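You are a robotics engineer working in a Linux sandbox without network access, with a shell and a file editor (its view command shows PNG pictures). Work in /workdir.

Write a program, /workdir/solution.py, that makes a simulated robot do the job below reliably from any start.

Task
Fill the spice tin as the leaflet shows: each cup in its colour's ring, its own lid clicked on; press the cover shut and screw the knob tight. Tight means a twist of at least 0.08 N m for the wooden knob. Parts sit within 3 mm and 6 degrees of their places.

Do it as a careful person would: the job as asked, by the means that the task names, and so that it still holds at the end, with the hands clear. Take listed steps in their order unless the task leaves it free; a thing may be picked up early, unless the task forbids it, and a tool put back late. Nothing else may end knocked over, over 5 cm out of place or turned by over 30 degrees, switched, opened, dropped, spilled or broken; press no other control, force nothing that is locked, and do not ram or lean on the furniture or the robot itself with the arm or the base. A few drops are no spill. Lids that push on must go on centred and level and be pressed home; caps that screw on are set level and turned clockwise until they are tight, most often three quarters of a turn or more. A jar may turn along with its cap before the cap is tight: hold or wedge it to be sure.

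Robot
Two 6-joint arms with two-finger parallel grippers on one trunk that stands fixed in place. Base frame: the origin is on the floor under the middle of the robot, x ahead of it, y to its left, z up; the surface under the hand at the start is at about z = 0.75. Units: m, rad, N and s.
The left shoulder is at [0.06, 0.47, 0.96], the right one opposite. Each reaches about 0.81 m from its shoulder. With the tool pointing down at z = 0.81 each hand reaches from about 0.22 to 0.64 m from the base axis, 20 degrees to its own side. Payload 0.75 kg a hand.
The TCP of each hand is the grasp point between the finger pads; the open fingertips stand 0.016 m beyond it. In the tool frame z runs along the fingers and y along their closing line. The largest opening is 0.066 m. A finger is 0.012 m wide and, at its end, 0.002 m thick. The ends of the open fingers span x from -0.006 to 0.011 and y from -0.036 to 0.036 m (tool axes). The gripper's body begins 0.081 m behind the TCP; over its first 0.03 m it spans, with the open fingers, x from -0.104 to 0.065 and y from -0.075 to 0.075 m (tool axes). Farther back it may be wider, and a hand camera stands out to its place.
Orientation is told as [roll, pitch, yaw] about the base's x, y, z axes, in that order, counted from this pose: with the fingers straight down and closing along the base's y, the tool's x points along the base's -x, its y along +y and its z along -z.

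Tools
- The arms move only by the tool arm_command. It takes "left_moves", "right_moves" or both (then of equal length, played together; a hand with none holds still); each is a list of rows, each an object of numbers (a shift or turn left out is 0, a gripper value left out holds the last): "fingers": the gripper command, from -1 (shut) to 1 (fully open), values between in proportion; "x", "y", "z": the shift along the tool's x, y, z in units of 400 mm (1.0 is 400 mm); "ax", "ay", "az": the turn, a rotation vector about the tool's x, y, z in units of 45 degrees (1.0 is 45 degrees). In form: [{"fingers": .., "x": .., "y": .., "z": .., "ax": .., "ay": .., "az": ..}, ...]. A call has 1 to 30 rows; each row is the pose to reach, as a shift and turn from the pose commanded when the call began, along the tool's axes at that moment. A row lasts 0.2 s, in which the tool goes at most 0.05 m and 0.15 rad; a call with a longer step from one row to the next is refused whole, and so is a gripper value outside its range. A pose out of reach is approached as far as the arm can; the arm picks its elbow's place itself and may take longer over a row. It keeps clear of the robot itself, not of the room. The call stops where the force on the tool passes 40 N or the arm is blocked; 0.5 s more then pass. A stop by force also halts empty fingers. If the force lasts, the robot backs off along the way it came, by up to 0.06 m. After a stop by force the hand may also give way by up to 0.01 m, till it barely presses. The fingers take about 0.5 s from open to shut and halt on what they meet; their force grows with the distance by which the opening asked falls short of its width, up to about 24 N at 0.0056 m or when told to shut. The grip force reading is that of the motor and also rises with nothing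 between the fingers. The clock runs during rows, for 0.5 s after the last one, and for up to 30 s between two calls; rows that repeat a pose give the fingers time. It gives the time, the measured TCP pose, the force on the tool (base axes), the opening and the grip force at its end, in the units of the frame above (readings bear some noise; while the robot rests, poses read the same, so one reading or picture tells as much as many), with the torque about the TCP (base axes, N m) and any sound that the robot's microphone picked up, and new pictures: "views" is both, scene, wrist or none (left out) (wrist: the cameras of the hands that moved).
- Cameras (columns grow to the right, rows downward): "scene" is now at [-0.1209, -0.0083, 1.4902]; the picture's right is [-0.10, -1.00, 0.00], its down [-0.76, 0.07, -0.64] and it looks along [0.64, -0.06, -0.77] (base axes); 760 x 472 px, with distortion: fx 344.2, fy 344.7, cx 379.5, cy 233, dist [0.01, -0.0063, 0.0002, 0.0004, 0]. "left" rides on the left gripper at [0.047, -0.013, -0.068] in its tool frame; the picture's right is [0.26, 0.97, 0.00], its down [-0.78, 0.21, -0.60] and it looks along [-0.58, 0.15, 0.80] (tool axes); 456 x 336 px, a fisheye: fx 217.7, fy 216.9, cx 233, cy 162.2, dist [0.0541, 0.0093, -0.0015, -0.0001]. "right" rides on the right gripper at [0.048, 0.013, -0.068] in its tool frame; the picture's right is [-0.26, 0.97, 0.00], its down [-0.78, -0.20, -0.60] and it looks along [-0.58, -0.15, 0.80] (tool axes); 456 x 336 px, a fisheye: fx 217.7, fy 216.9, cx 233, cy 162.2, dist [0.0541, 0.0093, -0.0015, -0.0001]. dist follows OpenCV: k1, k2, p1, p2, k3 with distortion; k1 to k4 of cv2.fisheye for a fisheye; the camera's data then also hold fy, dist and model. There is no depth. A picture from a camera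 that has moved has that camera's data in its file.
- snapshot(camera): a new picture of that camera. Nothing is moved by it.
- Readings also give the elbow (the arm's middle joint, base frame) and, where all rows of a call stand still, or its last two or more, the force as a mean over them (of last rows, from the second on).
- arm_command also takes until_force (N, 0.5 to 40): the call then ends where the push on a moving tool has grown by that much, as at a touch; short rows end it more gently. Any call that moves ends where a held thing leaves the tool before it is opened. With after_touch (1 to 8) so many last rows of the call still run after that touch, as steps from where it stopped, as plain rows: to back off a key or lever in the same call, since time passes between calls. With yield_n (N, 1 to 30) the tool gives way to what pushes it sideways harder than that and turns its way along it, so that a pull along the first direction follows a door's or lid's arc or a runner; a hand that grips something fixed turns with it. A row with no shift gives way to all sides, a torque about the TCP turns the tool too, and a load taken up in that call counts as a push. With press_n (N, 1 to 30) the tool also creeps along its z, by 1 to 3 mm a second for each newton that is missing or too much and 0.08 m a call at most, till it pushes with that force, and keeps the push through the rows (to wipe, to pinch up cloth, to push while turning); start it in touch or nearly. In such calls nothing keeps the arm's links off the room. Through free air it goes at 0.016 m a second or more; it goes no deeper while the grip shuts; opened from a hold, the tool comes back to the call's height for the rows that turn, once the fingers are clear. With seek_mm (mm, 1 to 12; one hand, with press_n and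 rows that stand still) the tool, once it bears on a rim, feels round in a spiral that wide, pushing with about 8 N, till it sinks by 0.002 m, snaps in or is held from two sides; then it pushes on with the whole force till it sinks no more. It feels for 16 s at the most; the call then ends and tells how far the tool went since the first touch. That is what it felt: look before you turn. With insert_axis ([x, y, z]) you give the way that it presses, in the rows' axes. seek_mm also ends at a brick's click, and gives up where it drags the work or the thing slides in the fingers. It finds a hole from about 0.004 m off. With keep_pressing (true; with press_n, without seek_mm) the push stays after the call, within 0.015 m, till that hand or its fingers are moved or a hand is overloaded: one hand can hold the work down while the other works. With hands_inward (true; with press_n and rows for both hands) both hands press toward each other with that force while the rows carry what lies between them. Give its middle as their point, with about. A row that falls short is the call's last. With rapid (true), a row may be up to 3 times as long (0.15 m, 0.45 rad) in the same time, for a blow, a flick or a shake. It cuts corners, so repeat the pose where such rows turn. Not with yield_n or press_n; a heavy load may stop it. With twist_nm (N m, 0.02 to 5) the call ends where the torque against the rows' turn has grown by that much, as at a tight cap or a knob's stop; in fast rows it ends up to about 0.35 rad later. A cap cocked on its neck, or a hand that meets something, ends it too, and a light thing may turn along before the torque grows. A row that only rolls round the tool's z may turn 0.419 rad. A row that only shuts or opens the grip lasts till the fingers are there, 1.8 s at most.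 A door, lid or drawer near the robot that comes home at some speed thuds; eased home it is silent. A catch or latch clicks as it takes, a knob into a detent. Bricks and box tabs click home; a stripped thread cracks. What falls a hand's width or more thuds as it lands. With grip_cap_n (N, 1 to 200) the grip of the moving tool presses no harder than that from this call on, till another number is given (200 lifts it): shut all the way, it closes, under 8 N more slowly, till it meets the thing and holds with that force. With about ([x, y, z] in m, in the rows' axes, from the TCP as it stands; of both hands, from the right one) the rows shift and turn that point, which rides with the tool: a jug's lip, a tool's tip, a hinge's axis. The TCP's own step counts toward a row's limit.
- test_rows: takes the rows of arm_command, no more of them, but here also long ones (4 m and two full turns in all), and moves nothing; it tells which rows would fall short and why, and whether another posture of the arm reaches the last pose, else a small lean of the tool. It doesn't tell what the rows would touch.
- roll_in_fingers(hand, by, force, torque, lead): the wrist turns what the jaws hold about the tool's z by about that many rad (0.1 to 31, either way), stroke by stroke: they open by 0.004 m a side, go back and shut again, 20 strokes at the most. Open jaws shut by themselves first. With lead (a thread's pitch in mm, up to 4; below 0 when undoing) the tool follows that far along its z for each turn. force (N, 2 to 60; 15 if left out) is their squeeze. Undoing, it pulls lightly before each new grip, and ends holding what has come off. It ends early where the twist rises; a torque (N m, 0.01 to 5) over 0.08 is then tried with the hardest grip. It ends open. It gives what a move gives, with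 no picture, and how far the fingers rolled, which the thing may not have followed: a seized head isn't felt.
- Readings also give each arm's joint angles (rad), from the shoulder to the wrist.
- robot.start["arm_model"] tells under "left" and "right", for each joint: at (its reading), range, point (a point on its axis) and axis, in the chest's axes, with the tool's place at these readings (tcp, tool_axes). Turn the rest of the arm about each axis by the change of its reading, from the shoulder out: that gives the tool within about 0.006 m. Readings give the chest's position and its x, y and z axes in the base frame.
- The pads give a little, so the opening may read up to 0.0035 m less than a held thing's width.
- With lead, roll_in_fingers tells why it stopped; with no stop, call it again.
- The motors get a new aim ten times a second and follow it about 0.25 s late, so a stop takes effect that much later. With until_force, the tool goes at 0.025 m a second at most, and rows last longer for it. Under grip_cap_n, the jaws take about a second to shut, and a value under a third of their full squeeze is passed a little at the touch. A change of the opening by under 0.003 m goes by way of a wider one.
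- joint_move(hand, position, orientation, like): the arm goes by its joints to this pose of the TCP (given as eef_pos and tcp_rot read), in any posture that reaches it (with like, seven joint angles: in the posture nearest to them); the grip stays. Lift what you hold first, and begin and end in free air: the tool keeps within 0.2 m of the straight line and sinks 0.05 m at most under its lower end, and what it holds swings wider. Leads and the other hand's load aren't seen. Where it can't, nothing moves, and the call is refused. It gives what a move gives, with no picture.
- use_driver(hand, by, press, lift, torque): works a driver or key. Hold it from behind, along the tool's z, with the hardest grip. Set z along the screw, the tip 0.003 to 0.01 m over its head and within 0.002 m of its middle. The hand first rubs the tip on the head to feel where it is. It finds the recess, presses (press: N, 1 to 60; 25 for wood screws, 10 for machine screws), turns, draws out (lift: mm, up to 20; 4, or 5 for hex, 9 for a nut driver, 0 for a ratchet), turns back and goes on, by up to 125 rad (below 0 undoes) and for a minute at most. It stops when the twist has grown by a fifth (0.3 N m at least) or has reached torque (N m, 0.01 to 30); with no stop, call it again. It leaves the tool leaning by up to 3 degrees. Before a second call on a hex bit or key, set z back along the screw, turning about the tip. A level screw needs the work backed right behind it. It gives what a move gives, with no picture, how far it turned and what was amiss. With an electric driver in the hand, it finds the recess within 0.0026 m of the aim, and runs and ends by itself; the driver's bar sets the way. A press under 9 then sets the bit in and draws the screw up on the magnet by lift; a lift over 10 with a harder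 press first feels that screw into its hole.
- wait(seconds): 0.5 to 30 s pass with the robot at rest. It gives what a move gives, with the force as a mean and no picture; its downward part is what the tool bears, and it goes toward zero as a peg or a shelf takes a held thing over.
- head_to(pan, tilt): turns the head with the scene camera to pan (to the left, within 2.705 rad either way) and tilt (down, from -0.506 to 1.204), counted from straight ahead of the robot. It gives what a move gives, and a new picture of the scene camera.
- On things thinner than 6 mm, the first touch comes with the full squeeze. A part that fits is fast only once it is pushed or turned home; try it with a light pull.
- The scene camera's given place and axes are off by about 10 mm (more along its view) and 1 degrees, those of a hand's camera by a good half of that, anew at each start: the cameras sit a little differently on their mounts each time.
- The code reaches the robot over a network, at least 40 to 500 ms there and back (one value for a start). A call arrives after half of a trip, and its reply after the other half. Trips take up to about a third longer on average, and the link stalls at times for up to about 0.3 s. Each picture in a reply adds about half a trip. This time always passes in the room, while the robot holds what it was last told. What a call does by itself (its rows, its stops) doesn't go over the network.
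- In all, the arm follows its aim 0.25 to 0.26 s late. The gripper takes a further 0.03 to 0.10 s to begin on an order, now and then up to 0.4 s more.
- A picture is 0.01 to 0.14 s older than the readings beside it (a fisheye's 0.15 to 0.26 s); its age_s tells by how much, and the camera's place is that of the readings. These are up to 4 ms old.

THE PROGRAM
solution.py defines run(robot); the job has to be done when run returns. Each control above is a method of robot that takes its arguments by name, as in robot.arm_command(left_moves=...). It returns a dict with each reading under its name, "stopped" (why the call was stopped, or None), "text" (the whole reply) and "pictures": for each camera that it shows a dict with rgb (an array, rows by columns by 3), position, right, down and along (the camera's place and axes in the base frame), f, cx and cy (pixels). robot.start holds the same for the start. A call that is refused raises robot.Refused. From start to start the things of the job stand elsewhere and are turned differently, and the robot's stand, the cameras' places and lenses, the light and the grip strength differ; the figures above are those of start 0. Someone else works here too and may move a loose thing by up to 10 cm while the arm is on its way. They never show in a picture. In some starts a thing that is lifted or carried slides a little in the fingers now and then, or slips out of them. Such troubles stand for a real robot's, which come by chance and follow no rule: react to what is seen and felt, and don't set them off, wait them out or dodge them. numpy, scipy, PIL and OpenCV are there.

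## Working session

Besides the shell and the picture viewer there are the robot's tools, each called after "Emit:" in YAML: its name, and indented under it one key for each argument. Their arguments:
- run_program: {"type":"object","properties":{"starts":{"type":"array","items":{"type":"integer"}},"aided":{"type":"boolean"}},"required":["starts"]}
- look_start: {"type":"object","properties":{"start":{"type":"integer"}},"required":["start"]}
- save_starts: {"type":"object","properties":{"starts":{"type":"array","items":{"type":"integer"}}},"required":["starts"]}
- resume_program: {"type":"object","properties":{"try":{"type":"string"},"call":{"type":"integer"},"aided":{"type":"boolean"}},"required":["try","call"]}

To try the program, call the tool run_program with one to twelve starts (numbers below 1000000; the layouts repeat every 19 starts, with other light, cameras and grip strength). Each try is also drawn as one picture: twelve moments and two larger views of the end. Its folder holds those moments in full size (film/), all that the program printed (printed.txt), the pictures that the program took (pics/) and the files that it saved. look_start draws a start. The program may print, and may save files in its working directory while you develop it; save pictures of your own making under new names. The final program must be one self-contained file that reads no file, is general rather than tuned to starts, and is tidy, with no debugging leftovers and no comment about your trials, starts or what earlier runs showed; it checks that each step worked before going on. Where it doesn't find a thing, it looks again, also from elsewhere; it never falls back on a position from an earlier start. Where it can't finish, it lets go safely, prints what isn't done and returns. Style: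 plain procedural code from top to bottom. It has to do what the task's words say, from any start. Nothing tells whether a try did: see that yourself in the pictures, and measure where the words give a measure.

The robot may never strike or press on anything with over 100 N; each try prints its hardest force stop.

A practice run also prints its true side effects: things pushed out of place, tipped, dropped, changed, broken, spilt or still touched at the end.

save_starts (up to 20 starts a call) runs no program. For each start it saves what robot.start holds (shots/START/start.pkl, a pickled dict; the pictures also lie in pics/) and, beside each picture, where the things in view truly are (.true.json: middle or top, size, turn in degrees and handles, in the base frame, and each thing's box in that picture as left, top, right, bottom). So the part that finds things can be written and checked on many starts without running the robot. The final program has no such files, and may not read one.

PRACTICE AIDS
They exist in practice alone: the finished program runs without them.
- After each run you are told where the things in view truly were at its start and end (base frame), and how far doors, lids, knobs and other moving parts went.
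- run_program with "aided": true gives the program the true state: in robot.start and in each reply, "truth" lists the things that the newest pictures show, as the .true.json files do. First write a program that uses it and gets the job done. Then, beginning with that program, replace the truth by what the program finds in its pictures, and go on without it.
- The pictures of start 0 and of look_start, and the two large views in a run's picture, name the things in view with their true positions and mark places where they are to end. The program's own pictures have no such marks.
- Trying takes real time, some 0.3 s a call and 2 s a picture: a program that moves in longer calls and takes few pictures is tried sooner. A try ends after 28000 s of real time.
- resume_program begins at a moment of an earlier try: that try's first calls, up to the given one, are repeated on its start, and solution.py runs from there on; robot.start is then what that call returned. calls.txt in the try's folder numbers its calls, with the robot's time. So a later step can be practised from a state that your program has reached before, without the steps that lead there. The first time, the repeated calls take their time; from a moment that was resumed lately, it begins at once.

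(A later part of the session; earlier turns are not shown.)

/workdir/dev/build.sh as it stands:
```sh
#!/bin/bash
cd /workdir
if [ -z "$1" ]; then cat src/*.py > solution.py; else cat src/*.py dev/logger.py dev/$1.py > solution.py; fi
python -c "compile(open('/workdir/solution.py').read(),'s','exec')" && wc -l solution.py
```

```bash
cd /workdir; cat src/60_job.py
```

```text
# ---------------------------------------------------------------- putting parts into the tin

def feel_round(hand, target, radius):
    """Spiral in on the target with a light push, so that a part that bears on an edge can drop past it."""
    angles = np.arange(1, 17) * np.pi / 4
    radii = radius * np.minimum(1, 2 - 2 * angles / angles[-1])
    follow(hand, [nudge(target, [r * np.cos(a), r * np.sin(a), 0, 0, 0, 0]) for a, r in zip(angles, radii)], push=1.5)


def hover(hand, aside=np.zeros(3)):
    """Centre the held part just over its seat, or that much aside; gives the tool's pose with the part seated."""
    part = state['holding'][hand]
    height, target = ENTRY[part[1]] + (0.008 if part == KNOB else 0.004), pose(aside) @ sight(hand, seat_of)
    if cramp_cost(carried(target, hand_points(min(OPEN, GRIP[part[1]][1] + 0.006))), things_round(part, seat_of(part))) > 6 \
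            or strain(hand, target, REACH + 0.005) == np.inf:
        raise Setback('it lies badly in the fingers')
    for _ in range(4):
        miss = miss_of(hand, target)
        glide(hand, raised(target, max(miss[2], height) if np.hypot(*miss[:2]) > 0.015 else height + 0.002), 0.015)
        target = pose(aside) @ sight(hand, seat_of)
        if np.linalg.norm(change_between(raised(target, height), tool_pose(hand)) * [1, 1, 0.4, 0.1, 0.1, 0]) < 0.003:
            break
    settle(hand, raised(target, height), state['held'][:3, 3], 0.0007)
    return target


def correct_by_touch(hand, height):
    """The held part stands on the edge at this reckoned height: it was misjudged along the camera's line of sight."""
    tool, kind = tool_pose(hand), state['holding'][hand][1]
    frame = tool @ state['held']
    ray = unit(frame[:3, 3] - (tool @ mount_pose(hand))[:3, 3])
    shift = ray * np.clip(0.8 * (ENTRY[kind] - height) / ray[2], -0.005, 0.005)
    state['held'] = np.linalg.inv(tool) @ nudge(frame, np.r_[shift, 0, 0, 0])


def lower_into_seat(hand):
    """Lower the held part past the edge that it goes in or over, and on to its seat. Later attempts aim round the seat."""
    part = state['holding'][hand]
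    entry, must_snap, hidden_by_hole = ENTRY[part[1]], part[1] in ('lid', 'cover'), part in (PESTLE, SPOON)
    for attempt, aside in enumerate([np.zeros(3)] * 2 + list(spokes(4)[[0, 2, 1, 3]] * (0.001 if hidden_by_hole else 0.0018))):
        target = hover(hand, aside)
        glide(hand, raised(target, entry - 0.0045), 0.003, push=1)
        if miss_of(hand, target)[2] > entry - 0.003 and not state['snapped']:
            feel_round(hand, raised(target, entry - 0.0045), 0.0025 if attempt else 0.0015)
        if must_snap and not state['snapped']:
            glide(hand, raised(target, -0.001), 0.004, push=5)
        for below, height in () if must_snap else ((entry - 0.002, entry - 0.008), (entry - 0.005, -0.001)):
            if miss_of(hand, target)[2] < below:
                glide(hand, raised(target, height), 0.004, push=2)
        height = miss_of(hand, target)[2]
        tin_may_have_slid(0.001 if must_snap else 0.0004)
        if state['snapped'] or max(height, 0 if hidden_by_hole else miss_of(hand, sight(hand, seat_of))[2]) < 0.42 * entry:
            return
        if hidden_by_hole and height > entry - 0.006:
            correct_by_touch(hand, height)
        state['bumped'] = not hidden_by_hole
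        glide(hand, raised(target, entry + 0.014), 0.01)
    raise Setback('it does not go into its place')


def see_seated(hand, part):
    """Check that the part sits in its place, and note exactly where."""
    view = look(hand)
    tie_view(view, {part: seat_of(part)})
    seat, shape, hidden = seat_of(part), shape_of(part), hiding(part)
    start = search_outline(view, shape, [seat], grid(0.003, 0.003, 0, step=0.001), hidden, 1.0, likeness(view, part))
    seen, _, share, _ = fit_outline(view, shape, seat, spread_of([0.002, 0.002, 0.0004], [0.01, 0.01, 0.05]), hidden, start)
    seated = share > 0.38 and colour_share(view, part, seen, hidden) > 0.05
    if seated:
        note_placed(part, seen)
    return seated


def note_placed(part, frame):
    seat = seat_of(part)
    state['loose'].pop(part, None)
    state['unsure'].discard(part)
    state['placed'][part] = np.linalg.inv(tin_pose()) @ pose([*frame[:2, 3], seat[2, 3]], seat[:3, :3])


def press_home(hand, part):
    """Press on the lid or cover with the fingertips, ever harder till it snaps; tells whether it did.

    A snap between two moves is not heard, so a part that stays silent and lies all the way down counts as snapped."""
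    axes, top, snaps = tool_pose(hand)[:3, :3], carried(seat_of(part), SIZE[part[1]][1] * UP), state['snaps']
    touch = pose(top - axes @ FINGERTIP, axes)
    glide(hand, raised(touch, 0.015), gap=0.044 if part == COVER else 0.024)
    glide(hand, touch, 0.004)
    for push in (14, 22, 30) if part == COVER else (8, 14, 22):
        if state['snaps'] == snaps:
            glide(hand, touch, push=push)
    state['snapped'] |= bool(abs(carried(tool_pose(hand), FINGERTIP)[2] - top[2]) < 0.002)
    glide(hand, raised(touch, HOVER), 0.015)
    work_fingers(hand, OPEN)
    tin_may_have_slid(0.001)
    return state['snaps'] > snaps


def seat_part(hand, part):
    """Put the held part in its place. A lid and the cover must snap, and what is not heard to must be seen to sit."""
    state['snapped'], snaps, must_snap = False, state['snaps'], part[1] in ('lid', 'cover')
    lower_into_seat(hand)
    left_at = let_go(hand, 0.006)
    doubt(part, left_at)
    if part == COVER or must_snap and not state['snapped']:
        press_home(hand, part)
    if must_snap and not state['snapped']:
        raise Setback('it does not snap on')
    for turned in (0.7, -0.7, None):
        if see_seated(hand, part):
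            return
        if must_snap and state['snaps'] > snaps:
            note_placed(part, seat_of(part))
            return
        if turned:
            look_at(hand, left_at[:3, 3], bearing_from(hand, left_at[:3, 3]) + turned, 0.17)
    raise Setback('it does not sit in its place')


# ---------------------------------------------------------------- the knob

def screwing_pose(hand, roll, height):
    """The tool upright on the stud's axis, rolled from straight ahead, its pads on the knob at this height."""
    seat = seat_of(KNOB)[:3, 3]
    return pose(seat + (height + 0.017 + PAD[2]) * UP, tool_axes(bearing_from(hand, seat) + roll))


def screwing_cost(hand):
    return max(strain(hand, screwing_pose(hand, 0, height)) for height in (0, 0.02))


def start_thread(hand):
    """Set the held knob on the stud and turn it clockwise as far as the arm can, so that the thread takes."""
    on_stud, path = raised(hover(hand), ENTRY['knob']), []
    glide(hand, raised(on_stud, -0.001), 0.003, push=1)
    for angle in np.arange(0.12, 4.6, 0.12):
        path.append(turned_about(on_stud @ state['held'], on_stud, -angle))
        if strain(hand, path[-1]) == np.inf:
            break
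    follow(hand, path[:-1], push=3)
    let_go(hand, 0.012)
    state['on_stud'] = True


def knob_is_off():
    state['on_stud'] = False
    doubt(KNOB, seat_of(KNOB))
    raise Setback('it is not on its stud')


def knob_height(hand, reckoned):
    """Look at the knob on its stud: how far it has still to go down. Unseen, it counts as being where it is reckoned."""
    view = look(hand)
    tin_may_have_slid(0.0015)
    tie_view(view, {KNOB: raised(seat_of(KNOB), reckoned)})
    share, seen = locate(view, KNOB, raised(seat_of(KNOB), reckoned), 0.002)
    if share < SEEN:
        return reckoned
    if off_centre(seen[:3, 3]) > 0.007:
        knob_is_off()
    return np.clip((seen - seat_of(KNOB))[2, 3], 0, ENTRY['knob'])


def is_tight(hand):
    """Roll on in small steps; does the twist rise to that of a tight knob? Where it only just does, give one step more."""
    start, twists = tool_pose(hand), [0]
    for angle in np.arange(0.05, 0.5, 0.05):
        if read_joints(hand)[5] > 2.95 or twists[-1] > TIGHT + 0.08 or max(twists[:-1], default=0) > TIGHT:
            break
        follow(hand, [start @ pose(axes=about('z', angle))], push=6)
        twists.append(state['reading'][hand + '_wrist_torque'][2])
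    return max(twists) > TIGHT


def tighten():
    """Turn the knob down its stud stroke by stroke, till it is tight on a cover that is still shut."""
    hand, height = min(HANDS, key=screwing_cost), ENTRY['knob'] - 0.0005
    park(other_hand(hand))
    travel(hand, screwing_pose(hand, 2.7, 0.025), gap=0.044)
    for _ in range(12):
        if not state['snapped']:
            press_home(hand, COVER)
        seen_height = knob_height(hand, height)
        glide(hand, screwing_pose(hand, 2.62, height), 0.01, gap=0.044)
        settle(hand, screwing_pose(hand, 2.55, height), PAD, 0.001)
        if abs(work_fingers(hand, 0) - GRIP['knob'][1]) > 0.005:
            knob_is_off()
        stopped = not follow(hand, [screwing_pose(hand, roll, height) for roll in np.arange(2.45, -2.4, -0.13)], push=6, twist_nm=0.13)
        height = max(0, height - (read_joints(hand)[5] + 2.55) * THREAD_PITCH / (2 * np.pi))
        tight = (stopped or state['reading'][hand + '_wrist_torque'][2] > 0.17) and min(height, seen_height) < 0.003 and is_tight(hand)
        glide(hand, tool_pose(hand))
        work_fingers(hand, 0.044)
        if tight:
            glide(hand, raised(tool_pose(hand), 0.02))
            knob_height(hand, 0)
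            if not press_home(hand, COVER) and state['snapped']:
                note_placed(KNOB, seat_of(KNOB))
                return
        back = read_joints(hand)[5]
        follow(hand, [screwing_pose(hand, roll, height + 0.03 * tight) for roll in np.linspace(-back, 2.7, 15)[1:]], rapid=True)
    raise Setback('it does not get tight')


def slide_tin(shift):
    """Slide the shut tin along the mat by the cover's boss or by the knob."""
    part = KNOB if KNOB in state['placed'] else COVER
    ways = [(cost, key[:2], yaw) for key, (cost, yaw) in holds(part, where(part), 0.014).items()]
    if not ways:
        raise Setback('no hand can reach the tin')
    _, (hand, lean), yaw = min(ways)
    park(other_hand(hand))
    travel(hand, raised(where(part) @ grip_pose(part[1], yaw, lean), HOVER), gap=OPEN)
    tie_view(look(hand))
    grasp(hand, part, yaw, lean)
    start = tool_pose(hand)
    glide(hand, nudge(start, np.r_[shift, 0, 0, 0]), 0.005, push=5)
    move_tin(nudge(tin_pose(), np.r_[(tool_pose(hand) - start)[:2, 3], 0, 0, 0, 0]))
    let_go(hand, 0.014)
    tin_may_have_slid(0.003)
    tie_view(look(hand))
    if not state['snapped']:
        press_home(hand, COVER)


def shift_for_knob():
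    """The least shift of the tin with which one hand can take the knob and one can turn it on the stud."""
    home, best = tin_pose(), (np.inf, np.zeros(3))
    for shift in [np.zeros(3)] + [reach * way for reach in (0.02, 0.04, 0.06) for way in spokes(12) if way[0] < 0]:
        cost = 1.5 * shift.any() + 25 * np.linalg.norm(shift)
        if cost < best[0] and home[0, 3] + shift[0] > PLATFORM_EDGE + TIN_OUTER + 0.02:
            move_tin(nudge(home, np.r_[shift, 0, 0, 0]))
            cost += min(map(screwing_cost, HANDS)) + min(holds(KNOB, where(KNOB), 0.014).values(), default=[np.inf])[0]
            best = min(best, (cost, shift), key=lambda option: option[0])
    move_tin(home)
    return best[1]


# ---------------------------------------------------------------- the job

def found_in_place(part):
    """Is the part, just found again, in its hole or on its stud already?"""
    miss = (where(part) - seat_of(part))[:3, 3]
    if part[1] in ('lid', 'cover') or tilt_of(where(part)) > 0.12 or np.hypot(*miss[:2]) > 0.004:
        return False
    if part == KNOB:
        del state['loose'][part]
        state['on_stud'] = True
    elif miss[2] < 0.005:
        note_placed(part, where(part))
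    return part not in state['loose']


def advance(part):
    """Take the part one leg on its way."""
    if part == KNOB and state['on_stud']:
        tighten()
        return
    if part not in state['loose'] or part in state['unsure']:
        find(part)
        if found_in_place(part):
            return
    if part == KNOB and not over_tin('knob', where(part)) and (shift := shift_for_knob()).any():
        slide_tin(shift)
    leg = approach(part)
    hand, goal = leg['hand'], seat_of(part) if leg['stopover'] is None else leg['stopover']
    take(part, leg)
    bring(hand, goal, leg['leave_yaw'], leg['lean'])
    if leg['stopover'] is not None:
        set_down(hand, goal, sight(hand, lambda part: goal))
    elif part == KNOB:
        start_thread(hand)
    else:
        seat_part(hand, part)


def put_aside(hand):
    """Stand what the hand still holds on the mat."""
    part = state['holding'][hand]
    glide(hand, raised(tool_pose(hand), carry_height(part[1], tool_pose(hand) @ state['held'])))
    frame, options = tool_pose(hand) @ state['held'], []
    for place in free_places(part, 40):
        for yaw in np.radians(np.arange(0, 360, 20)):
            goal = resting(part[1], place, about('z', yaw) @ (levelled(frame) if tilt_of(frame) < 0.8 else frame)[:3, :3])
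            options.append((hold_cost(hand, part, goal, goal @ np.linalg.inv(state['held']), 0.014)
                            + np.linalg.norm(place - frame[:3, 3]), goal))
    if min((cost for cost, _ in options), default=np.inf) == np.inf:
        raise Setback('there is no room to put it down')
    goal = min(options, key=lambda option: option[0])[1]
    travel(hand, raised(goal, carry_height(part[1], goal)) @ np.linalg.inv(state['held']))
    set_down(hand, goal, goal @ np.linalg.inv(state['held']))


def free_hands():
    """After a setback: put down what is held, and take a hand that is low among the things up clear of them."""
    for hand in HANDS:
        if state['holding'].get(hand) in state['placed']:
            let_go(hand, 0.014)
        elif hand in state['holding']:
            put_aside(hand)
        else:
            work_fingers(hand, min(OPEN, state['reading'][hand + '_finger_gap'] + 0.006))
            glide(hand, raised(tool_pose(hand), np.clip(tin_pose()[2, 3] + 0.1 - tool_pose(hand)[2, 3], 0, 0.07)))


def persist(name, step, done):
    """Repeat a step till it is done, freeing the hands after each setback."""
    state['failed'], state['missed'], stumbled = [], [], False
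    for _ in range(12):
        try:
            if stumbled:
                free_hands()
            stumbled = False
            if done():
                return
            step()
        except Setback as setback:
            print(f'{name}: {setback}')
            state['setbacks'], stumbled = state['setbacks'] + 1, True
    if not done():
        raise Setback(f'gave up on the {name}')


def run(robot):
    begin(robot)
    try:
        persist('survey', survey, lambda: state['loose'])
        for part in PARTS:
            persist(' '.join(part), lambda: advance(part), lambda: part in state['placed'])
        persist("tin's return", lambda: slide_tin((mat_pose() - tin_pose())[:3, 3]), lambda: off_centre(mat_pose()[:3, 3]) < 0.016)
        print('The tin is filled, shut and screwed tight.')
    except Setback as setback:
        print(f"Not finished: {setback}. Still to do: {', '.join(' '.join(part) for part in PARTS if part not in state['placed'])}.")
    for step in (free_hands, lambda: park('left'), lambda: park('right')):
        try:
            step()
        except Setback as setback:
            print(f'Clearing the hands: {setback}')
```

```bash
cd /workdir; dev/build.sh full; cat dev/full.py; cat dev/logger.py | head -80; df -h /workdir | tail -1
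```

```text
2042 solution.py
job = run
def run(robot):
    try:
        job(Logged(robot))
    except OutOfTime:
        say('OUT OF TIME')
    except Exception:
        import traceback; say('CRASH', traceback.format_exc()); raise
    finally:
        dump()


# ---- development only
import pickle, copy, zlib
np.set_printoptions(precision=4, suppress=True, linewidth=170)
LOG = []; FITS = []; LIMIT = [1900]
def say(*a): print('[%d %.0f]' % (len(LOG) - 1, state['reading']['clock']), *a, file=open('say.txt', 'a'))
def mm(x): return (np.asarray(x) * 1000).round(1)
def snap(): return copy.deepcopy({k: v for k, v in state.items() if k not in ('robot', 'reading')})
class OutOfTime(Exception): pass
class Logged:
    def __init__(self, robot): self.r = robot; self.start = robot.start; self.Refused = robot.Refused; LOG.append(('start', {}, robot.start, None))
    def __getattr__(self, name):
        def call(**kw):
            if state['reading']['clock'] > LIMIT[0]: raise OutOfTime
            before = snap()
            reply = getattr(self.r, name)(**kw)
            LOG.append((name, kw, reply, before))
            extra = [l for l in reply['text'].split('\n') if l and not l.startswith(('clock', 'left_', 'right_', 'chest', 'head pan', 'left joints', 'right joints', 'truth', 'stops so far'))]
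            if name != 'snapshot' and (extra or reply.get('stopped')): say('   !', name, ' | '.join(extra)[:300] or reply.get('stopped'))
            return reply
        return call
def dump(): pickle.dump(LOG + [('end', {}, {}, snap())], open('log.pkl', 'wb'))
def truth(name):
    words = name.split()
    for e in LOG[::-1]:
        for t in e[2].get('truth', []) or []:
            if t['name'].split()[0] == words[0] and t['name'].split()[-1] == words[-1]: return t

def traced(name, after=None, before=None):
    f = globals()[name]
    def g(*a, **k):
        if before: before(*a, **k)
        r = f(*a, **k)
        if after: after(r, *a, **k)
        return r
    globals()[name] = g
def nm(part): return '-'.join(part)
traced('fit_outline', lambda r, v, s, e, *a, **k: FITS.append(r + (e,)))
def clear_fits(*a, **k): FITS.clear()
traced('calibrate_on_tin', lambda r, v, *a, **k: say('    tin', v['hand'], r, '%.2f' % FITS[-1][2], FITS[-1][3], mm(change_between(FITS[-1][4], FITS[-1][0])), 'at', mm(tin_pose()[:3, 3])))
traced('calibrate_on_fingers', lambda r, vs: say(' FINGERS', vs[0]['hand'], sorted(f[3] for f in FITS)[::-1], mm(offsets(vs[0]['hand'])[6:])), clear_fits)
ROOM = [0]
def _room(hand, path, *a, **k):
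    part = state['holding'].get(hand); pts = hand_points(OPEN)[::3]
    if part: pts = np.vstack([pts, body_points(part[1], state['held'])])
    ROOM[0] = min(clearance(carried(t, pts), known_things(part)) for t in path[1:-1]) if INTRAVEL else 0
INTRAVEL = []
traced('follow', before=lambda *a, **k: (_room(*a, **k), INTRAVEL.clear()))
traced('travel', lambda r, h, goal, *a, **k: say('   travel', h, goal[:3, 3].round(3), 'room', mm(ROOM[0]), 'err', mm(change_between(goal, tool_pose(h)))), lambda *a, **k: INTRAVEL.append(1))
def shot(view, part, frame, in_hand=False):
    rows = shape_of(part, in_hand)(carried(np.linalg.inv(frame), view['frame'][:3, 3]))
    im = cv2.resize((255 * (view['image'] / 255) ** 0.8).astype(np.uint8), None, fx=2, fy=2, interpolation=cv2.INTER_CUBIC)
    for u in project(view, carried(frame, rows[:, :3])):
        x, y = ((u + .5) * 2 - .5).round().astype(int)
        if 0 <= x < im.shape[1] - 1 and 0 <= y < im.shape[0] - 1: im[y:y + 2, x:x + 2] = (255, 0, 255)
    im = im[::-1, ::-1].copy(); cv2.putText(im, '%d %s' % (len(LOG) - 1, ' '.join(part)), (10, 30), 0, 1, (255, 255, 0), 2)
    cv2.imwrite('o%04d.jpg' % (len(LOG) - 1), im[:, :, ::-1])
def rel(part, seen):
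    if seen is None: return ('unseen',)
    r = np.linalg.inv(seat_of(part) if part[1] != 'lid' or (part[0], 'cup') in state['placed'] else tin_pose()) @ seen
    return 'seat', mm(r[:3, 3]), 'tilt', mm(r[:2, 2])
def vs_truth(part, seen):
    t = truth(' '.join(part))
    return ('vs truth', mm(middle_of(part[1], seen) - t['centre']), t.get('tilt')) if t else ()
EXAM = []
def _loc(r, view, part, expected, *a, **k):
    share, seen = r
    if EXAM: EXAM.append((share, view, seen)); return
    shot(view, part, seen)
    say('  locate', nm(part), share >= SEEN, '%.2f' % share, ' '.join('%.2f' % f[2] for f in FITS), 'moved', mm(seen[:3, 3] - expected[:3, 3]), 'tilt', mm(seen[:2, 2]), *vs_truth(part, seen))
traced('locate', _loc, clear_fits)
def _exam(r, part, place):
    if r[1] is not None: shot(r[2][0], part, r[1])
    say(' EXAMINED', nm(part), place.round(3), r[0] > SURE, '%.2f' % r[0], *((r[1][:3, 3].round(3), 'tilt %.2f' % tilt_of(r[1]), *vs_truth(part, r[1])) if r[1] is not None else ())); EXAM.clear()
traced('examine', _exam, lambda *a: EXAM.__setitem__(slice(None), [1]))
def _inh(r, view, part, held, settled):
    stayed, seen = FITS[0], FITS[-1]; shot(view, part, seen[0] if r is None else r, True)
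    tool = view['frame'] @ np.linalg.inv(mount_pose(view['hand']))
    say('   in hand', nm(part), 'NONE' if r is None else 'KEPT' if r is not seen[0] else 'NEW', '%.2f/%.2f' % (seen[2], stayed[2]), seen[3], 'slid', mm(change_between(held, np.linalg.inv(tool) @ seen[0])), *(() if settled else ('near', mm(change_between(held, np.linalg.inv(tool) @ stayed[0])))), 'gap', mm(view['gap']))
/dev/vda        252G  9.7G   72G  12% /
```

Emit:
run_program:
  starts: [384,392,393,394,396,397,398,385,391,380,386,395]

```text
start 384: the program ran to its end; ended at 1134 s after 599 calls; force stops 0; side effects: none; picture: runs/038_start384/film.png
truly, at the start (base frame, m): green spice cup middle [0.362, 0.406, 0.779], turned 128.0 degrees; brown spice cup middle [0.28, 0.34, 0.779], turned -90.0 degrees; yellow spice cup middle [0.44, 0.16, 0.779], turned -90.0 degrees; red spice cup middle [0.28, 0.192, 0.779], turned -37.0 degrees; blue spice cup middle [0.435, 0.291, 0.779], turned 71.0 degrees; orange spice cup middle [0.258, 0.055, 0.779], turned -94.0 degrees; black spice cup middle [0.495, 0.408, 0.779], turned 92.0 degrees; brass spice spoon middle [0.52, 0.34, 0.786], turned -90.0 degrees; brass pestle middle [0.52, 0.16, 0.787], turned -90.0 degrees; green cup lid middle [0.363, -0.178, 0.764], turned 14.0 degrees; brown cup lid middle [0.357, 0.291, 0.764], turned 100.0 degrees; yellow cup lid middle [0.278, -0.408, 0.764], turned -93.0 degrees; red cup lid middle [0.26, -0.322, 0.764], turned 5.0 degrees; blue cup lid middle [0.262, 0.405, 0.764], turned 92.0 degrees; orange cup lid middle [0.28, -0.15, 0.764], turned -90.0 degrees; black cup lid middle [0.52, 0.25, 0.764], turned -90.0 degrees
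truly, at the end (base frame, m): green spice cup middle [0.399, -0.073, 0.783], turned 102.0 degrees; brown spice cup middle [0.453, -0.041, 0.783], turned -29.0 degrees; yellow spice cup middle [0.454, 0.023, 0.783], turned 16.0 degrees; red spice cup middle [0.399, 0.054, 0.783], turned -69.0 degrees; blue spice cup middle [0.344, 0.022, 0.783], turned 55.0 degrees; orange spice cup middle [0.343, -0.041, 0.783], turned 142.0 degrees; black spice cup middle [0.398, -0.009, 0.783], turned 11.0 degrees; brass pestle middle [0.357, 0.064, 0.791], turned 131.0 degrees; green cup lid middle [0.399, -0.073, 0.804], turned 38.0 degrees; brown cup lid middle [0.453, -0.041, 0.804], turned -11.0 degrees; yellow cup lid middle [0.454, 0.023, 0.804], turned 158.0 degrees; red cup lid middle [0.399, 0.054, 0.804], turned 177.0 degrees; blue cup lid middle [0.344, 0.022, 0.804], turned 63.0 degrees; orange cup lid middle [0.343, -0.041, 0.804], turned -101.0 degrees; black cup lid middle [0.398, -0.009, 0.804], turned -67.0 degrees; tin cover middle [0.399, -0.009, 0.833], turned 78.0 degrees
red cup: it slipped out of the fingers
The tin is filled, shut and screwed tight.

start 392: the program ran to its end; ended at 1253 s after 645 calls; force stops 0; side effects: none; picture: runs/038_start392/film.png
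truly, at the start (base frame, m): green spice cup middle [0.31, 0.15, 0.779], turned -90.0 degrees; brown spice cup middle [0.211, 0.25, 0.779], turned 171.0 degrees; yellow spice cup middle [0.39, 0.06, 0.779], turned -90.0 degrees; red spice cup middle [0.205, 0.062, 0.779], turned 110.0 degrees; blue spice cup middle [0.407, 0.327, 0.776], turned -114.0 degrees; orange spice cup middle [0.283, 0.045, 0.779], turned 119.0 degrees; black spice cup middle [0.527, 0.307, 0.776], turned -130.0 degrees; brass spice spoon middle [0.47, 0.24, 0.786], turned -90.0 degrees; brass pestle middle [0.47, 0.06, 0.787], turned -90.0 degrees; green cup lid middle [0.23, -0.33, 0.764], turned -90.0 degrees; brown cup lid middle [0.23, 0.15, 0.764], turned -90.0 degrees; yellow cup lid middle [0.24, -0.509, 0.764], turned -81.0 degrees; red cup lid middle [0.246, -0.404, 0.764], turned 3.0 degrees; blue cup lid middle [0.298, 0.313, 0.763], turned 33.0 degrees; orange cup lid middle [0.36, -0.269, 0.764], turned 63.0 degrees; black cup lid middle [0.459, 0.133, 0.764], turned 103.0 degrees
truly, at the end (base frame, m): green spice cup middle [0.349, -0.175, 0.783], turned 94.0 degrees; brown spice cup middle [0.403, -0.144, 0.783], turned -81.0 degrees; yellow spice cup middle [0.404, -0.08, 0.783], turned -120.0 degrees; red spice cup middle [0.349, -0.049, 0.783], turned 42.0 degrees; blue spice cup middle [0.293, -0.079, 0.783], turned -101.0 degrees; orange spice cup middle [0.293, -0.144, 0.783], turned 2.0 degrees; black spice cup middle [0.349, -0.111, 0.783], turned -169.0 degrees; brass pestle middle [0.306, -0.038, 0.791], turned -20.0 degrees; green cup lid middle [0.349, -0.175, 0.804], turned 9.0 degrees; brown cup lid middle [0.403, -0.144, 0.804], turned 84.0 degrees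; yellow cup lid middle [0.404, -0.08, 0.804], turned 99.0 degrees; red cup lid middle [0.349, -0.049, 0.804], turned -34.0 degrees; blue cup lid middle [0.293, -0.079, 0.804], turned -53.0 degrees; black cup lid middle [0.349, -0.111, 0.804], turned 44.0 degrees; tin cover middle [0.349, -0.112, 0.833], turned -133.0 degrees; wooden knob middle [0.349, -0.112, 0.856], turned 8.0 degrees
green lid: the fingers did not get hold of it
The tin is filled, shut and screwed tight.

start 393: the program ran to its end; ended at 1182 s after 619 calls; force stops 0; side effects: none; picture: runs/038_start393/film.png
truly, at the start (base frame, m): green spice cup middle [0.503, 0.269, 0.779], turned -88.0 degrees; brown spice cup middle [0.274, 0.371, 0.779], turned 166.0 degrees; yellow spice cup middle [0.442, 0.148, 0.779], turned -120.0 degrees; red spice cup middle [0.28, 0.16, 0.779], turned -90.0 degrees; blue spice cup middle [0.44, 0.34, 0.779], turned -90.0 degrees; orange spice cup middle [0.371, 0.18, 0.779], turned 90.0 degrees; black spice cup middle [0.44, 0.25, 0.779], turned -90.0 degrees; brass spice spoon middle [0.52, 0.34, 0.786], turned -90.0 degrees; brass pestle middle [0.52, 0.16, 0.787], turned -90.0 degrees; green cup lid middle [0.384, -0.225, 0.764], turned 38.0 degrees; brown cup lid middle [0.32, 0.261, 0.764], turned 30.0 degrees; yellow cup lid middle [0.352, -0.419, 0.764], turned 141.0 degrees; red cup lid middle [0.302, -0.307, 0.764], turned -99.0 degrees; blue cup lid middle [0.357, 0.374, 0.764], turned -118.0 degrees; orange cup lid middle [0.265, -0.17, 0.764], turned 135.0 degrees; black cup lid middle [0.52, 0.429, 0.761], turned -94.0 degrees
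truly, at the end (base frame, m): green spice cup middle [0.4, -0.079, 0.783], turned -114.0 degrees; brown spice cup middle [0.456, -0.047, 0.783], turned 51.0 degrees; yellow spice cup middle [0.456, 0.017, 0.783], turned 45.0 degrees; red spice cup middle [0.401, 0.05, 0.783], turned 21.0 degrees; orange spice cup middle [0.345, -0.046, 0.783], turned -52.0 degrees; black spice cup middle [0.4, -0.015, 0.783], turned -155.0 degrees; brass pestle middle [0.359, 0.06, 0.791], turned 6.0 degrees; green cup lid middle [0.4, -0.079, 0.804], turned 71.0 degrees; brown cup lid middle [0.456, -0.047, 0.804], turned 111.0 degrees; yellow cup lid middle [0.456, 0.017, 0.804], turned 62.0 degrees; red cup lid middle [0.401, 0.05, 0.804], turned 57.0 degrees; blue cup lid middle [0.345, 0.019, 0.804], turned -140.0 degrees; orange cup lid middle [0.345, -0.046, 0.804], turned 141.0 degrees; black cup lid middle [0.4, -0.015, 0.804], turned -34.0 degrees; tin cover middle [0.401, -0.014, 0.832], turned -54.0 degrees; wooden knob middle [0.401, -0.014, 0.854], turned -114.0 degrees
The tin is filled, shut and screwed tight.

start 394: the program ran to its end; ended at 1147 s after 692 calls; force stops 0; side effects: none; picture: runs/038_start394/film.png
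truly, at the start (base frame, m): green spice cup middle [0.332, 0.234, 0.779], turned 44.0 degrees; brown spice cup middle [0.208, 0.379, 0.779], turned 74.0 degrees; yellow spice cup middle [0.39, 0.16, 0.779], turned -90.0 degrees; red spice cup middle [0.318, 0.329, 0.779], turned -89.0 degrees; blue spice cup middle [0.401, 0.395, 0.779], turned 79.0 degrees; orange spice cup middle [0.288, 0.139, 0.779], turned -40.0 degrees; black spice cup middle [0.469, 0.424, 0.776], turned -173.0 degrees; brass spice spoon middle [0.47, 0.34, 0.786], turned -90.0 degrees; brass pestle middle [0.47, 0.16, 0.787], turned -90.0 degrees; green cup lid middle [0.23, -0.23, 0.764], turned -90.0 degrees; brown cup lid middle [0.23, 0.25, 0.764], turned -90.0 degrees; yellow cup lid middle [0.23, -0.39, 0.764], turned -90.0 degrees; red cup lid middle [0.23, -0.31, 0.764], turned -90.0 degrees; blue cup lid middle [0.289, 0.425, 0.761], turned 11.0 degrees; orange cup lid middle [0.23, -0.15, 0.764], turned -90.0 degrees; black cup lid middle [0.408, 0.237, 0.764], turned 6.0 degrees
truly, at the end (base frame, m): green spice cup middle [0.349, -0.079, 0.783], turned -101.0 degrees; brown spice cup middle [0.405, -0.048, 0.783], turned -150.0 degrees; yellow spice cup middle [0.406, 0.017, 0.783], turned -18.0 degrees; red spice cup middle [0.352, 0.05, 0.783], turned -47.0 degrees; orange spice cup middle [0.294, -0.045, 0.783], turned -49.0 degrees; black spice cup middle [0.351, -0.014, 0.783], turned -98.0 degrees; brass spice spoon middle [0.306, -0.087, 0.79], turned -90.0 degrees; brass pestle middle [0.31, 0.06, 0.791], turned -98.0 degrees; green cup lid middle [0.349, -0.079, 0.804], turned -41.0 degrees; brown cup lid middle [0.405, -0.048, 0.804], turned 33.0 degrees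; yellow cup lid middle [0.406, 0.017, 0.804], turned 146.0 degrees; red cup lid middle [0.352, 0.05, 0.804], turned -143.0 degrees; blue cup lid middle [0.295, 0.02, 0.804], turned 40.0 degrees; black cup lid middle [0.351, -0.014, 0.804], turned -114.0 degrees; tin cover middle [0.35, -0.014, 0.833], turned 111.0 degrees; wooden knob middle [0.35, -0.014, 0.856], turned 130.0 degrees
brown cup: it slipped out of the fingers
blue cup: it slipped out of the fingers
brown lid: it does not snap on
steel cover: it slipped out of the fingers
The tin is filled, shut and screwed tight.

start 396: the program ran to its end; ended at 1058 s after 665 calls; force stops 1, the hardest at 40 N; side effects: none; picture: runs/038_start396/film.png
truly, at the start (base frame, m): green spice cup middle [0.318, 0.321, 0.779], turned 172.0 degrees; brown spice cup middle [0.236, 0.4, 0.779], turned 91.0 degrees; yellow spice cup middle [0.39, 0.16, 0.779], turned -90.0 degrees; red spice cup middle [0.23, 0.16, 0.779], turned -90.0 degrees; blue spice cup middle [0.23, 0.274, 0.779], turned -28.0 degrees; orange spice cup middle [0.301, 0.232, 0.779], turned 89.0 degrees; black spice cup middle [0.397, 0.265, 0.779], turned 1.0 degrees; brass spice spoon middle [0.47, 0.34, 0.786], turned -90.0 degrees; brass pestle middle [0.47, 0.16, 0.787], turned -90.0 degrees; green cup lid middle [0.216, -0.16, 0.764], turned 172.0 degrees; brown cup lid middle [0.32, 0.415, 0.763], turned 92.0 degrees; yellow cup lid middle [0.23, -0.39, 0.764], turned -90.0 degrees; red cup lid middle [0.23, -0.31, 0.764], turned -90.0 degrees; blue cup lid middle [0.411, 0.422, 0.761], turned 6.0 degrees; orange cup lid middle [0.335, -0.158, 0.764], turned 110.0 degrees; black cup lid middle [0.47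, 0.25, 0.764], turned -90.0 degrees
truly, at the end (base frame, m): green spice cup middle [0.349, -0.069, 0.783], turned -174.0 degrees; brown spice cup middle [0.405, -0.037, 0.783], turned -165.0 degrees; yellow spice cup middle [0.404, 0.027, 0.783], turned -18.0 degrees; red spice cup middle [0.35, 0.06, 0.783], turned -151.0 degrees; orange spice cup middle [0.293, -0.037, 0.783], turned 88.0 degrees; black spice cup middle [0.349, -0.004, 0.783], turned -77.0 degrees; brass spice spoon middle [0.306, -0.078, 0.79], turned -93.0 degrees; brass pestle middle [0.307, 0.07, 0.791], turned -103.0 degrees; green cup lid middle [0.349, -0.069, 0.804], turned -114.0 degrees; brown cup lid middle [0.405, -0.037, 0.804], turned -5.0 degrees; yellow cup lid middle [0.404, 0.027, 0.804], turned 141.0 degrees; red cup lid middle [0.35, 0.06, 0.804], turned -144.0 degrees; blue cup lid middle [0.294, 0.028, 0.804], turned -13.0 degrees; black cup lid middle [0.349, -0.004, 0.804], turned 24.0 degrees; tin cover middle [0.349, -0.004, 0.832], turned 119.0 degrees; wooden knob middle [0.349, -0.004, 0.854], turned 146.0 degrees
black cup: it is not where it was
blue lid: it slipped out of the fingers
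The tin is filled, shut and screwed tight.

start 397: the program ran to its end; ended at 1094 s after 618 calls; force stops 0; side effects: none; picture: runs/038_start397/film.png
truly, at the start (base frame, m): green spice cup middle [0.41, 0.3, 0.779], turned -90.0 degrees; brown spice cup middle [0.426, 0.377, 0.779], turned -4.0 degrees; yellow spice cup middle [0.49, 0.21, 0.779], turned -90.0 degrees; red spice cup middle [0.308, 0.188, 0.779], turned 32.0 degrees; blue spice cup middle [0.577, 0.469, 0.777], turned -160.0 degrees; orange spice cup middle [0.394, 0.181, 0.779], turned -4.0 degrees; black spice cup middle [0.475, 0.304, 0.779], turned -167.0 degrees; brass spice spoon middle [0.57, 0.39, 0.786], turned -90.0 degrees; brass pestle middle [0.57, 0.21, 0.787], turned -90.0 degrees; green cup lid middle [0.33, -0.18, 0.764], turned -90.0 degrees; brown cup lid middle [0.331, 0.365, 0.764], turned -120.0 degrees; yellow cup lid middle [0.377, -0.351, 0.764], turned -27.0 degrees; red cup lid middle [0.458, -0.242, 0.764], turned 26.0 degrees; blue cup lid middle [0.382, 0.463, 0.763], turned 92.0 degrees; orange cup lid middle [0.33, -0.1, 0.764], turned -90.0 degrees; black cup lid middle [0.559, 0.314, 0.764], turned -43.0 degrees
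truly, at the end (base frame, m): tin cover middle [0.443, 0.05, 0.832], turned -144.0 degrees; wooden knob middle [0.443, 0.05, 0.854], turned -114.0 degrees
The tin is filled, shut and screwed tight.

start 398: the program ran to its end; ended at 1089 s after 617 calls; force stops 0; side effects: none; picture: runs/038_start398/film.png
truly, at the start (base frame, m): green spice cup middle [0.429, 0.129, 0.779], turned 109.0 degrees; brown spice cup middle [0.282, 0.236, 0.779], turned 41.0 degrees; yellow spice cup middle [0.539, -0.121, 0.779], turned 89.0 degrees; red spice cup middle [0.28, 0.01, 0.779], turned -90.0 degrees; blue spice cup middle [0.541, 0.25, 0.779], turned -9.0 degrees; orange spice cup middle [0.36, 0.01, 0.779], turned -90.0 degrees; black spice cup middle [0.446, 0.013, 0.779], turned 55.0 degrees; brass spice spoon middle [0.52, 0.19, 0.786], turned -90.0 degrees; brass pestle middle [0.52, 0.01, 0.787], turned -90.0 degrees; green cup lid middle [0.28, -0.38, 0.764], turned -90.0 degrees; brown cup lid middle [0.286, 0.089, 0.764], turned -66.0 degrees; yellow cup lid middle [0.286, -0.582, 0.764], turned -81.0 degrees; red cup lid middle [0.28, -0.46, 0.764], turned -90.0 degrees; blue cup lid middle [0.36, 0.19, 0.764], turned -90.0 degrees; orange cup lid middle [0.26, -0.309, 0.764], turned 81.0 degrees; black cup lid middle [0.52, 0.1, 0.764], turned -90.0 degrees
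truly, at the end (base frame, m): green spice cup middle [0.399, -0.228, 0.783], turned -67.0 degrees; brown spice cup middle [0.454, -0.196, 0.783], turned -126.0 degrees; blue spice cup middle [0.343, -0.132, 0.783], turned -39.0 degrees; orange spice cup middle [0.343, -0.195, 0.783], turned 143.0 degrees; black spice cup middle [0.398, -0.163, 0.783], turned 94.0 degrees; brass spice spoon middle [0.356, -0.237, 0.79], turned -92.0 degrees; brass pestle middle [0.356, -0.089, 0.791], turned -15.0 degrees; green cup lid middle [0.399, -0.228, 0.804], turned -37.0 degrees; brown cup lid middle [0.454, -0.196, 0.804], turned -173.0 degrees; yellow cup lid middle [0.455, -0.131, 0.804], turned -140.0 degrees; red cup lid middle [0.4, -0.099, 0.804], turned -165.0 degrees; blue cup lid middle [0.343, -0.132, 0.804], turned -42.0 degrees; black cup lid middle [0.398, -0.163, 0.804], turned -74.0 degrees; tin cover middle [0.399, -0.163, 0.833], turned -31.0 degrees; wooden knob middle [0.399, -0.163, 0.856], turned -122.0 degrees; spice tin middle [0.399, -0.163, 0.791], turned -90.0 degrees
The tin is filled, shut and screwed tight.

start 385: the program ran to its end; ended at 1282 s after 752 calls; force stops 1, the hardest at 40 N; side effects: none; picture: runs/038_start385/film.png
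truly, at the start (base frame, m): green spice cup middle [0.613, 0.352, 0.779], turned 176.0 degrees; brown spice cup middle [0.309, 0.328, 0.779], turned 159.0 degrees; yellow spice cup middle [0.398, 0.092, 0.779], turned -45.0 degrees; red spice cup middle [0.308, 0.125, 0.779], turned 60.0 degrees; blue spice cup middle [0.36, 0.2, 0.779], turned 163.0 degrees; orange spice cup middle [0.525, 0.372, 0.776], turned 10.0 degrees; black spice cup middle [0.476, 0.085, 0.779], turned -180.0 degrees; brass spice spoon middle [0.57, 0.29, 0.786], turned -90.0 degrees; brass pestle middle [0.57, 0.11, 0.787], turned -90.0 degrees; green cup lid middle [0.33, -0.28, 0.764], turned -90.0 degrees; brown cup lid middle [0.49, 0.197, 0.764], turned 118.0 degrees; yellow cup lid middle [0.336, -0.451, 0.764], turned -136.0 degrees; red cup lid middle [0.33, -0.36, 0.764], turned -90.0 degrees; blue cup lid middle [0.428, 0.346, 0.764], turned -5.0 degrees; orange cup lid middle [0.33, -0.2, 0.764], turned -90.0 degrees; black cup lid middle [0.574, 0.16, 0.764], turned -90.0 degrees
truly, at the end (base frame, m): tin cover middle [0.447, -0.066, 0.833], turned 101.0 degrees; wooden knob middle [0.447, -0.066, 0.856], turned -162.0 degrees
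blue cup: it slipped out of the fingers
The tin is filled, shut and screwed tight.

start 391: the program ran to its end; ended at 1056 s after 557 calls; force stops 0; side effects: none; picture: runs/038_start391/film.png
truly, at the start (base frame, m): green spice cup middle [0.253, 0.07, 0.779], turned -88.0 degrees; brown spice cup middle [0.28, 0.39, 0.779], turned -90.0 degrees; yellow spice cup middle [0.258, 0.296, 0.779], turned 93.0 degrees; red spice cup middle [0.363, 0.378, 0.779], turned 14.0 degrees; blue spice cup middle [0.484, 0.459, 0.779], turned -171.0 degrees; orange spice cup middle [0.42, 0.183, 0.779], turned 94.0 degrees; black spice cup middle [0.44, 0.3, 0.779], turned -90.0 degrees; brass spice spoon middle [0.52, 0.39, 0.786], turned -90.0 degrees; brass pestle middle [0.52, 0.21, 0.787], turned -90.0 degrees; green cup lid middle [0.28, -0.18, 0.764], turned -90.0 degrees; brown cup lid middle [0.258, 0.224, 0.764], turned 103.0 degrees; yellow cup lid middle [0.287, -0.384, 0.763], turned 74.0 degrees; red cup lid middle [0.28, -0.26, 0.764], turned -90.0 degrees; blue cup lid middle [0.334, 0.466, 0.763], turned -59.0 degrees; orange cup lid middle [0.28, -0.1, 0.764], turned -90.0 degrees; black cup lid middle [0.52, 0.3, 0.764], turned -90.0 degrees
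truly, at the end (base frame, m): tin cover middle [0.398, 0.042, 0.833], turned -14.0 degrees; wooden knob middle [0.398, 0.042, 0.856], turned 112.0 degrees; marker pen middle [0.667, -0.553, 0.759], turned -110.0 degrees
The tin is filled, shut and screwed tight.

start 380: the program ran to its end; ended at 1143 s after 670 calls; force stops 0; side effects: none; picture: runs/038_start380/film.png
truly, at the start (base frame, m): green spice cup middle [0.462, 0.377, 0.776], turned -63.0 degrees; brown spice cup middle [0.604, 0.342, 0.779], turned -73.0 degrees; yellow spice cup middle [0.49, 0.11, 0.779], turned -90.0 degrees; red spice cup middle [0.33, 0.11, 0.779], turned -90.0 degrees; blue spice cup middle [0.49, 0.29, 0.779], turned -90.0 degrees; orange spice cup middle [0.41, 0.11, 0.779], turned -90.0 degrees; black spice cup middle [0.46, 0.182, 0.779], turned 34.0 degrees; brass spice spoon middle [0.57, 0.29, 0.786], turned -90.0 degrees; brass pestle middle [0.57, 0.11, 0.787], turned -90.0 degrees; green cup lid middle [0.304, -0.283, 0.764], turned -176.0 degrees; brown cup lid middle [0.33, 0.2, 0.764], turned -90.0 degrees; yellow cup lid middle [0.325, -0.49, 0.762], turned -28.0 degrees; red cup lid middle [0.33, -0.36, 0.764], turned -90.0 degrees; blue cup lid middle [0.314, 0.325, 0.764], turned -169.0 degrees; orange cup lid middle [0.451, -0.211, 0.764], turned 9.0 degrees; black cup lid middle [0.57, 0.2, 0.764], turned -90.0 degrees
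truly, at the end (base frame, m): green spice cup middle [0.448, -0.127, 0.783], turned 76.0 degrees; brown spice cup middle [0.503, -0.094, 0.783], turned 78.0 degrees; yellow spice cup middle [0.503, -0.031, 0.783], turned 14.0 degrees; red spice cup middle [0.449, 0.002, 0.783], turned -53.0 degrees; blue spice cup middle [0.392, -0.029, 0.783], turned -59.0 degrees; orange spice cup middle [0.392, -0.094, 0.783], turned -101.0 degrees; black spice cup middle [0.448, -0.062, 0.783], turned 72.0 degrees; brass pestle middle [0.406, 0.011, 0.791], turned -89.0 degrees; green cup lid middle [0.448, -0.127, 0.804], turned 147.0 degrees; brown cup lid middle [0.503, -0.094, 0.804], turned 30.0 degrees; yellow cup lid middle [0.503, -0.031, 0.804], turned -91.0 degrees; red cup lid middle [0.449, 0.002, 0.804], turned 91.0 degrees; blue cup lid middle [0.392, -0.029, 0.804], turned -80.0 degrees; black cup lid middle [0.448, -0.062, 0.804], turned -156.0 degrees; tin cover middle [0.448, -0.062, 0.832], turned 17.0 degrees; wooden knob middle [0.448, -0.062, 0.854], turned -106.0 degrees
The tin is filled, shut and screwed tight.

start 386: the program ran to its end; ended at 1427 s after 789 calls; force stops 0; side effects: none; picture: runs/038_start386/film.png
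truly, at the start (base frame, m): green spice cup middle [0.317, 0.32, 0.777], turned 145.0 degrees; brown spice cup middle [0.33, 0.24, 0.779], turned -90.0 degrees; yellow spice cup middle [0.5, 0.038, 0.779], turned -156.0 degrees; red spice cup middle [0.316, 0.062, 0.779], turned -84.0 degrees; blue spice cup middle [0.487, 0.322, 0.776], turned -164.0 degrees; orange spice cup middle [0.405, 0.107, 0.779], turned -24.0 degrees; black spice cup middle [0.49, 0.15, 0.779], turned -90.0 degrees; brass spice spoon middle [0.57, 0.24, 0.786], turned -90.0 degrees; brass pestle middle [0.57, 0.06, 0.787], turned -90.0 degrees; green cup lid middle [0.354, -0.318, 0.764], turned 9.0 degrees; brown cup lid middle [0.33, 0.15, 0.764], turned -90.0 degrees; yellow cup lid middle [0.327, -0.535, 0.763], turned -75.0 degrees; red cup lid middle [0.336, -0.421, 0.764], turned -47.0 degrees; blue cup lid middle [0.596, 0.312, 0.762], turned -148.0 degrees; orange cup lid middle [0.431, -0.282, 0.764], turned 17.0 degrees; black cup lid middle [0.57, 0.15, 0.764], turned -90.0 degrees
truly, at the end (base frame, m): green spice cup middle [0.449, -0.177, 0.783], turned -60.0 degrees; blue spice cup middle [0.394, -0.081, 0.783], turned -133.0 degrees; orange spice cup middle [0.393, -0.145, 0.783], turned 165.0 degrees; black spice cup middle [0.449, -0.112, 0.783], turned -159.0 degrees; brass spice spoon middle [0.406, -0.186, 0.79], turned -92.0 degrees; brass pestle middle [0.407, -0.039, 0.791], turned 3.0 degrees; green cup lid middle [0.449, -0.177, 0.804], turned 55.0 degrees; brown cup lid middle [0.505, -0.144, 0.804], turned -13.0 degrees; yellow cup lid middle [0.504, -0.08, 0.804], turned -135.0 degrees; red cup lid middle [0.45, -0.049, 0.804], turned -128.0 degrees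; blue cup lid middle [0.394, -0.081, 0.804], turned 147.0 degrees; orange cup lid middle [0.393, -0.145, 0.804], turned 30.0 degrees; black cup lid middle [0.449, -0.112, 0.804], turned -81.0 degrees; tin cover middle [0.449, -0.113, 0.833], turned -123.0 degrees; wooden knob middle [0.449, -0.113, 0.856], turned -177.0 degrees; spice tin middle [0.449, -0.112, 0.791], turned -90.0 degrees
brown cup: it slipped out of the fingers
The tin is filled, shut and screwed tight.

start 395: the program ran to its end; ended at 1272 s after 724 calls; force stops 0; side effects: none; picture: runs/038_start395/film.png
truly, at the start (base frame, m): green spice cup middle [0.46, 0.15, 0.779], turned -90.0 degrees; brown spice cup middle [0.429, 0.322, 0.776], turned -108.0 degrees; yellow spice cup middle [0.542, 0.044, 0.779], turned 3.0 degrees; red spice cup middle [0.38, 0.06, 0.779], turned -90.0 degrees; blue spice cup middle [0.547, 0.218, 0.779], turned -2.0 degrees; orange spice cup middle [0.357, -0.02, 0.779], turned 87.0 degrees; black spice cup middle [0.586, 0.326, 0.776], turned -13.0 degrees; brass spice spoon middle [0.62, 0.24, 0.786], turned -90.0 degrees; brass pestle middle [0.62, 0.06, 0.787], turned -90.0 degrees; green cup lid middle [0.38, -0.33, 0.764], turned -90.0 degrees; brown cup lid middle [0.362, 0.235, 0.764], turned 128.0 degrees; yellow cup lid middle [0.365, -0.51, 0.764], turned -4.0 degrees; red cup lid middle [0.38, -0.41, 0.764], turned -90.0 degrees; blue cup lid middle [0.46, 0.24, 0.764], turned -90.0 degrees; orange cup lid middle [0.38, -0.25, 0.764], turned -90.0 degrees; black cup lid middle [0.565, 0.138, 0.764], turned -61.0 degrees
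truly, at the end (base frame, m): green spice cup middle [0.5, -0.174, 0.783], turned 94.0 degrees; blue spice cup middle [0.444, -0.079, 0.783], turned 43.0 degrees; orange spice cup middle [0.443, -0.143, 0.783], turned 41.0 degrees; black spice cup middle [0.499, -0.112, 0.783], turned -88.0 degrees; brass spice spoon middle [0.457, -0.185, 0.79], turned -91.0 degrees; brass pestle middle [0.457, -0.037, 0.791], turned 46.0 degrees; green cup lid middle [0.5, -0.174, 0.804], turned -37.0 degrees; brown cup lid middle [0.554, -0.142, 0.804], turned 10.0 degrees; yellow cup lid middle [0.554, -0.079, 0.804], turned 131.0 degrees; red cup lid middle [0.499, -0.048, 0.804], turned 94.0 degrees; blue cup lid middle [0.444, -0.079, 0.804], turned 138.0 degrees; orange cup lid middle [0.443, -0.143, 0.804], turned -85.0 degrees; black cup lid middle [0.499, -0.112, 0.804], turned 0.0 degrees; tin cover middle [0.499, -0.111, 0.833], turned -78.0 degrees; wooden knob middle [0.499, -0.111, 0.856], turned 147.0 degrees
The tin is filled, shut and screwed tight.
```

```bash
cd /workdir; ls runs/038_start396 | grep -v '^o' ; cat dev/ev.sh; for s in 384 392 394 396 385 386; do echo == $s; grep -n -i -E 'stopped|force|left the tool|thud|crack|pop|SETBACK|print' runs/038_start$s/say.txt | cut -c1-260 | head -14; done
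```

```text
calls.txt
film
film.png
log.pkl
pics
printed.txt
say.txt
solution.py
#!/bin/bash
# usage: ev.sh 030_57 from to [grep -v pattern]
f=$(ls -d runs/${1/_/_start})/say.txt
awk -v a=$2 -v b=$3 '{n=substr($1,2)+0} n>=a && n<=b' $f | grep -v "${4:-    tin\|ADVANCE}" | sed "s/'//g; s/take_//g; s/ stopover: None//; s/  */ /g; s/\[ /[/g; s/stops so far.*//" | uniq -f2 | cut -c1-${5:-170}
== 384
157:[162 305]    ! arm_command stopped in row 5 (left hand): the held thing left the tool; the commanded pose is now the measured one
158:[162 307] PRINT red cup: it slipped out of the fingers
510:[582 1094]    ! arm_command stopped in row 30 (right hand): the torque grew by the amount asked; the commanded pose is now the measured one
516:[594 1123] PRINT The tin is filled, shut and screwed tight.
== 392
395:[412 756] PRINT green lid: the fingers did not get hold of it
566:[627 1218]    ! arm_command stopped in row 30 (right hand): the torque grew by the amount asked; the commanded pose is now the measured one
572:[640 1243] PRINT The tin is filled, shut and screwed tight.
== 394
129:[141 247]    ! arm_command stopped in row 5 (left hand): the held thing left the tool; the commanded pose is now the measured one
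130:[141 249] PRINT brown cup: it slipped out of the fingers
230:[242 393]    ! arm_command stopped in row 5 (left hand): the held thing left the tool; the commanded pose is now the measured one
231:[242 395] PRINT blue cup: it slipped out of the fingers
394:[409 651] PRINT brown lid: it does not snap on
521:[541 860] PRINT steel cover: it slipped out of the fingers
522:[542 860]    ! arm_command stopped in row 1 (right hand): the held thing left the tool; the commanded pose is now the measured one
602:[674 1112]    ! arm_command stopped in row 30 (right hand): the torque grew by the amount asked; the commanded pose is now the measured one
608:[687 1138] PRINT The tin is filled, shut and screwed tight.
== 396
99:[104 177] PRINT black cup: it is not where it was
471:[458 698]    ! arm_command heard: thud | stopped in row 18 (left hand): the held thing left the tool; the commanded pose is now the measured one
472:[458 703] PRINT blue lid: it slipped out of the fingers
544:[537 813]    ! arm_command stopped in row 2 (right hand): the force on the tool passed its limit at 40 N (the readings are from after the stop); the commanded pose is now the measured one
590:[623 980]    ! arm_command heard: pop
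599:[648 1032]    ! arm_command stopped in row 8 (right hand): the torque grew by the amount asked; the commanded pose is now the measured one
605:[660 1048] PRINT The tin is filled, shut and screwed tight.
== 385
269:[282 458]    ! arm_command stopped in row 5 (left hand): the held thing left the tool; the commanded pose is now the measured one
270:[282 461] PRINT blue cup: it slipped out of the fingers
564:[596 953]    ! arm_command stopped in row 2 (right hand): the force on the tool passed its limit at 40 N (the readings are from after the stop); the commanded pose is now the measured one
652:[746 1270] PRINT The tin is filled, shut and screwed tight.
== 386
212:[224 423]    ! arm_command stopped in row 5 (right hand): the held thing left the tool; the commanded pose is now the measured one
213:[224 425] PRINT brown cup: it slipped out of the fingers
675:[772 1398]    ! arm_command stopped in row 16 (right hand): the torque grew by the amount asked; the commanded pose is now the measured one
681:[784 1418] PRINT The tin is filled, shut and screwed tight.
```

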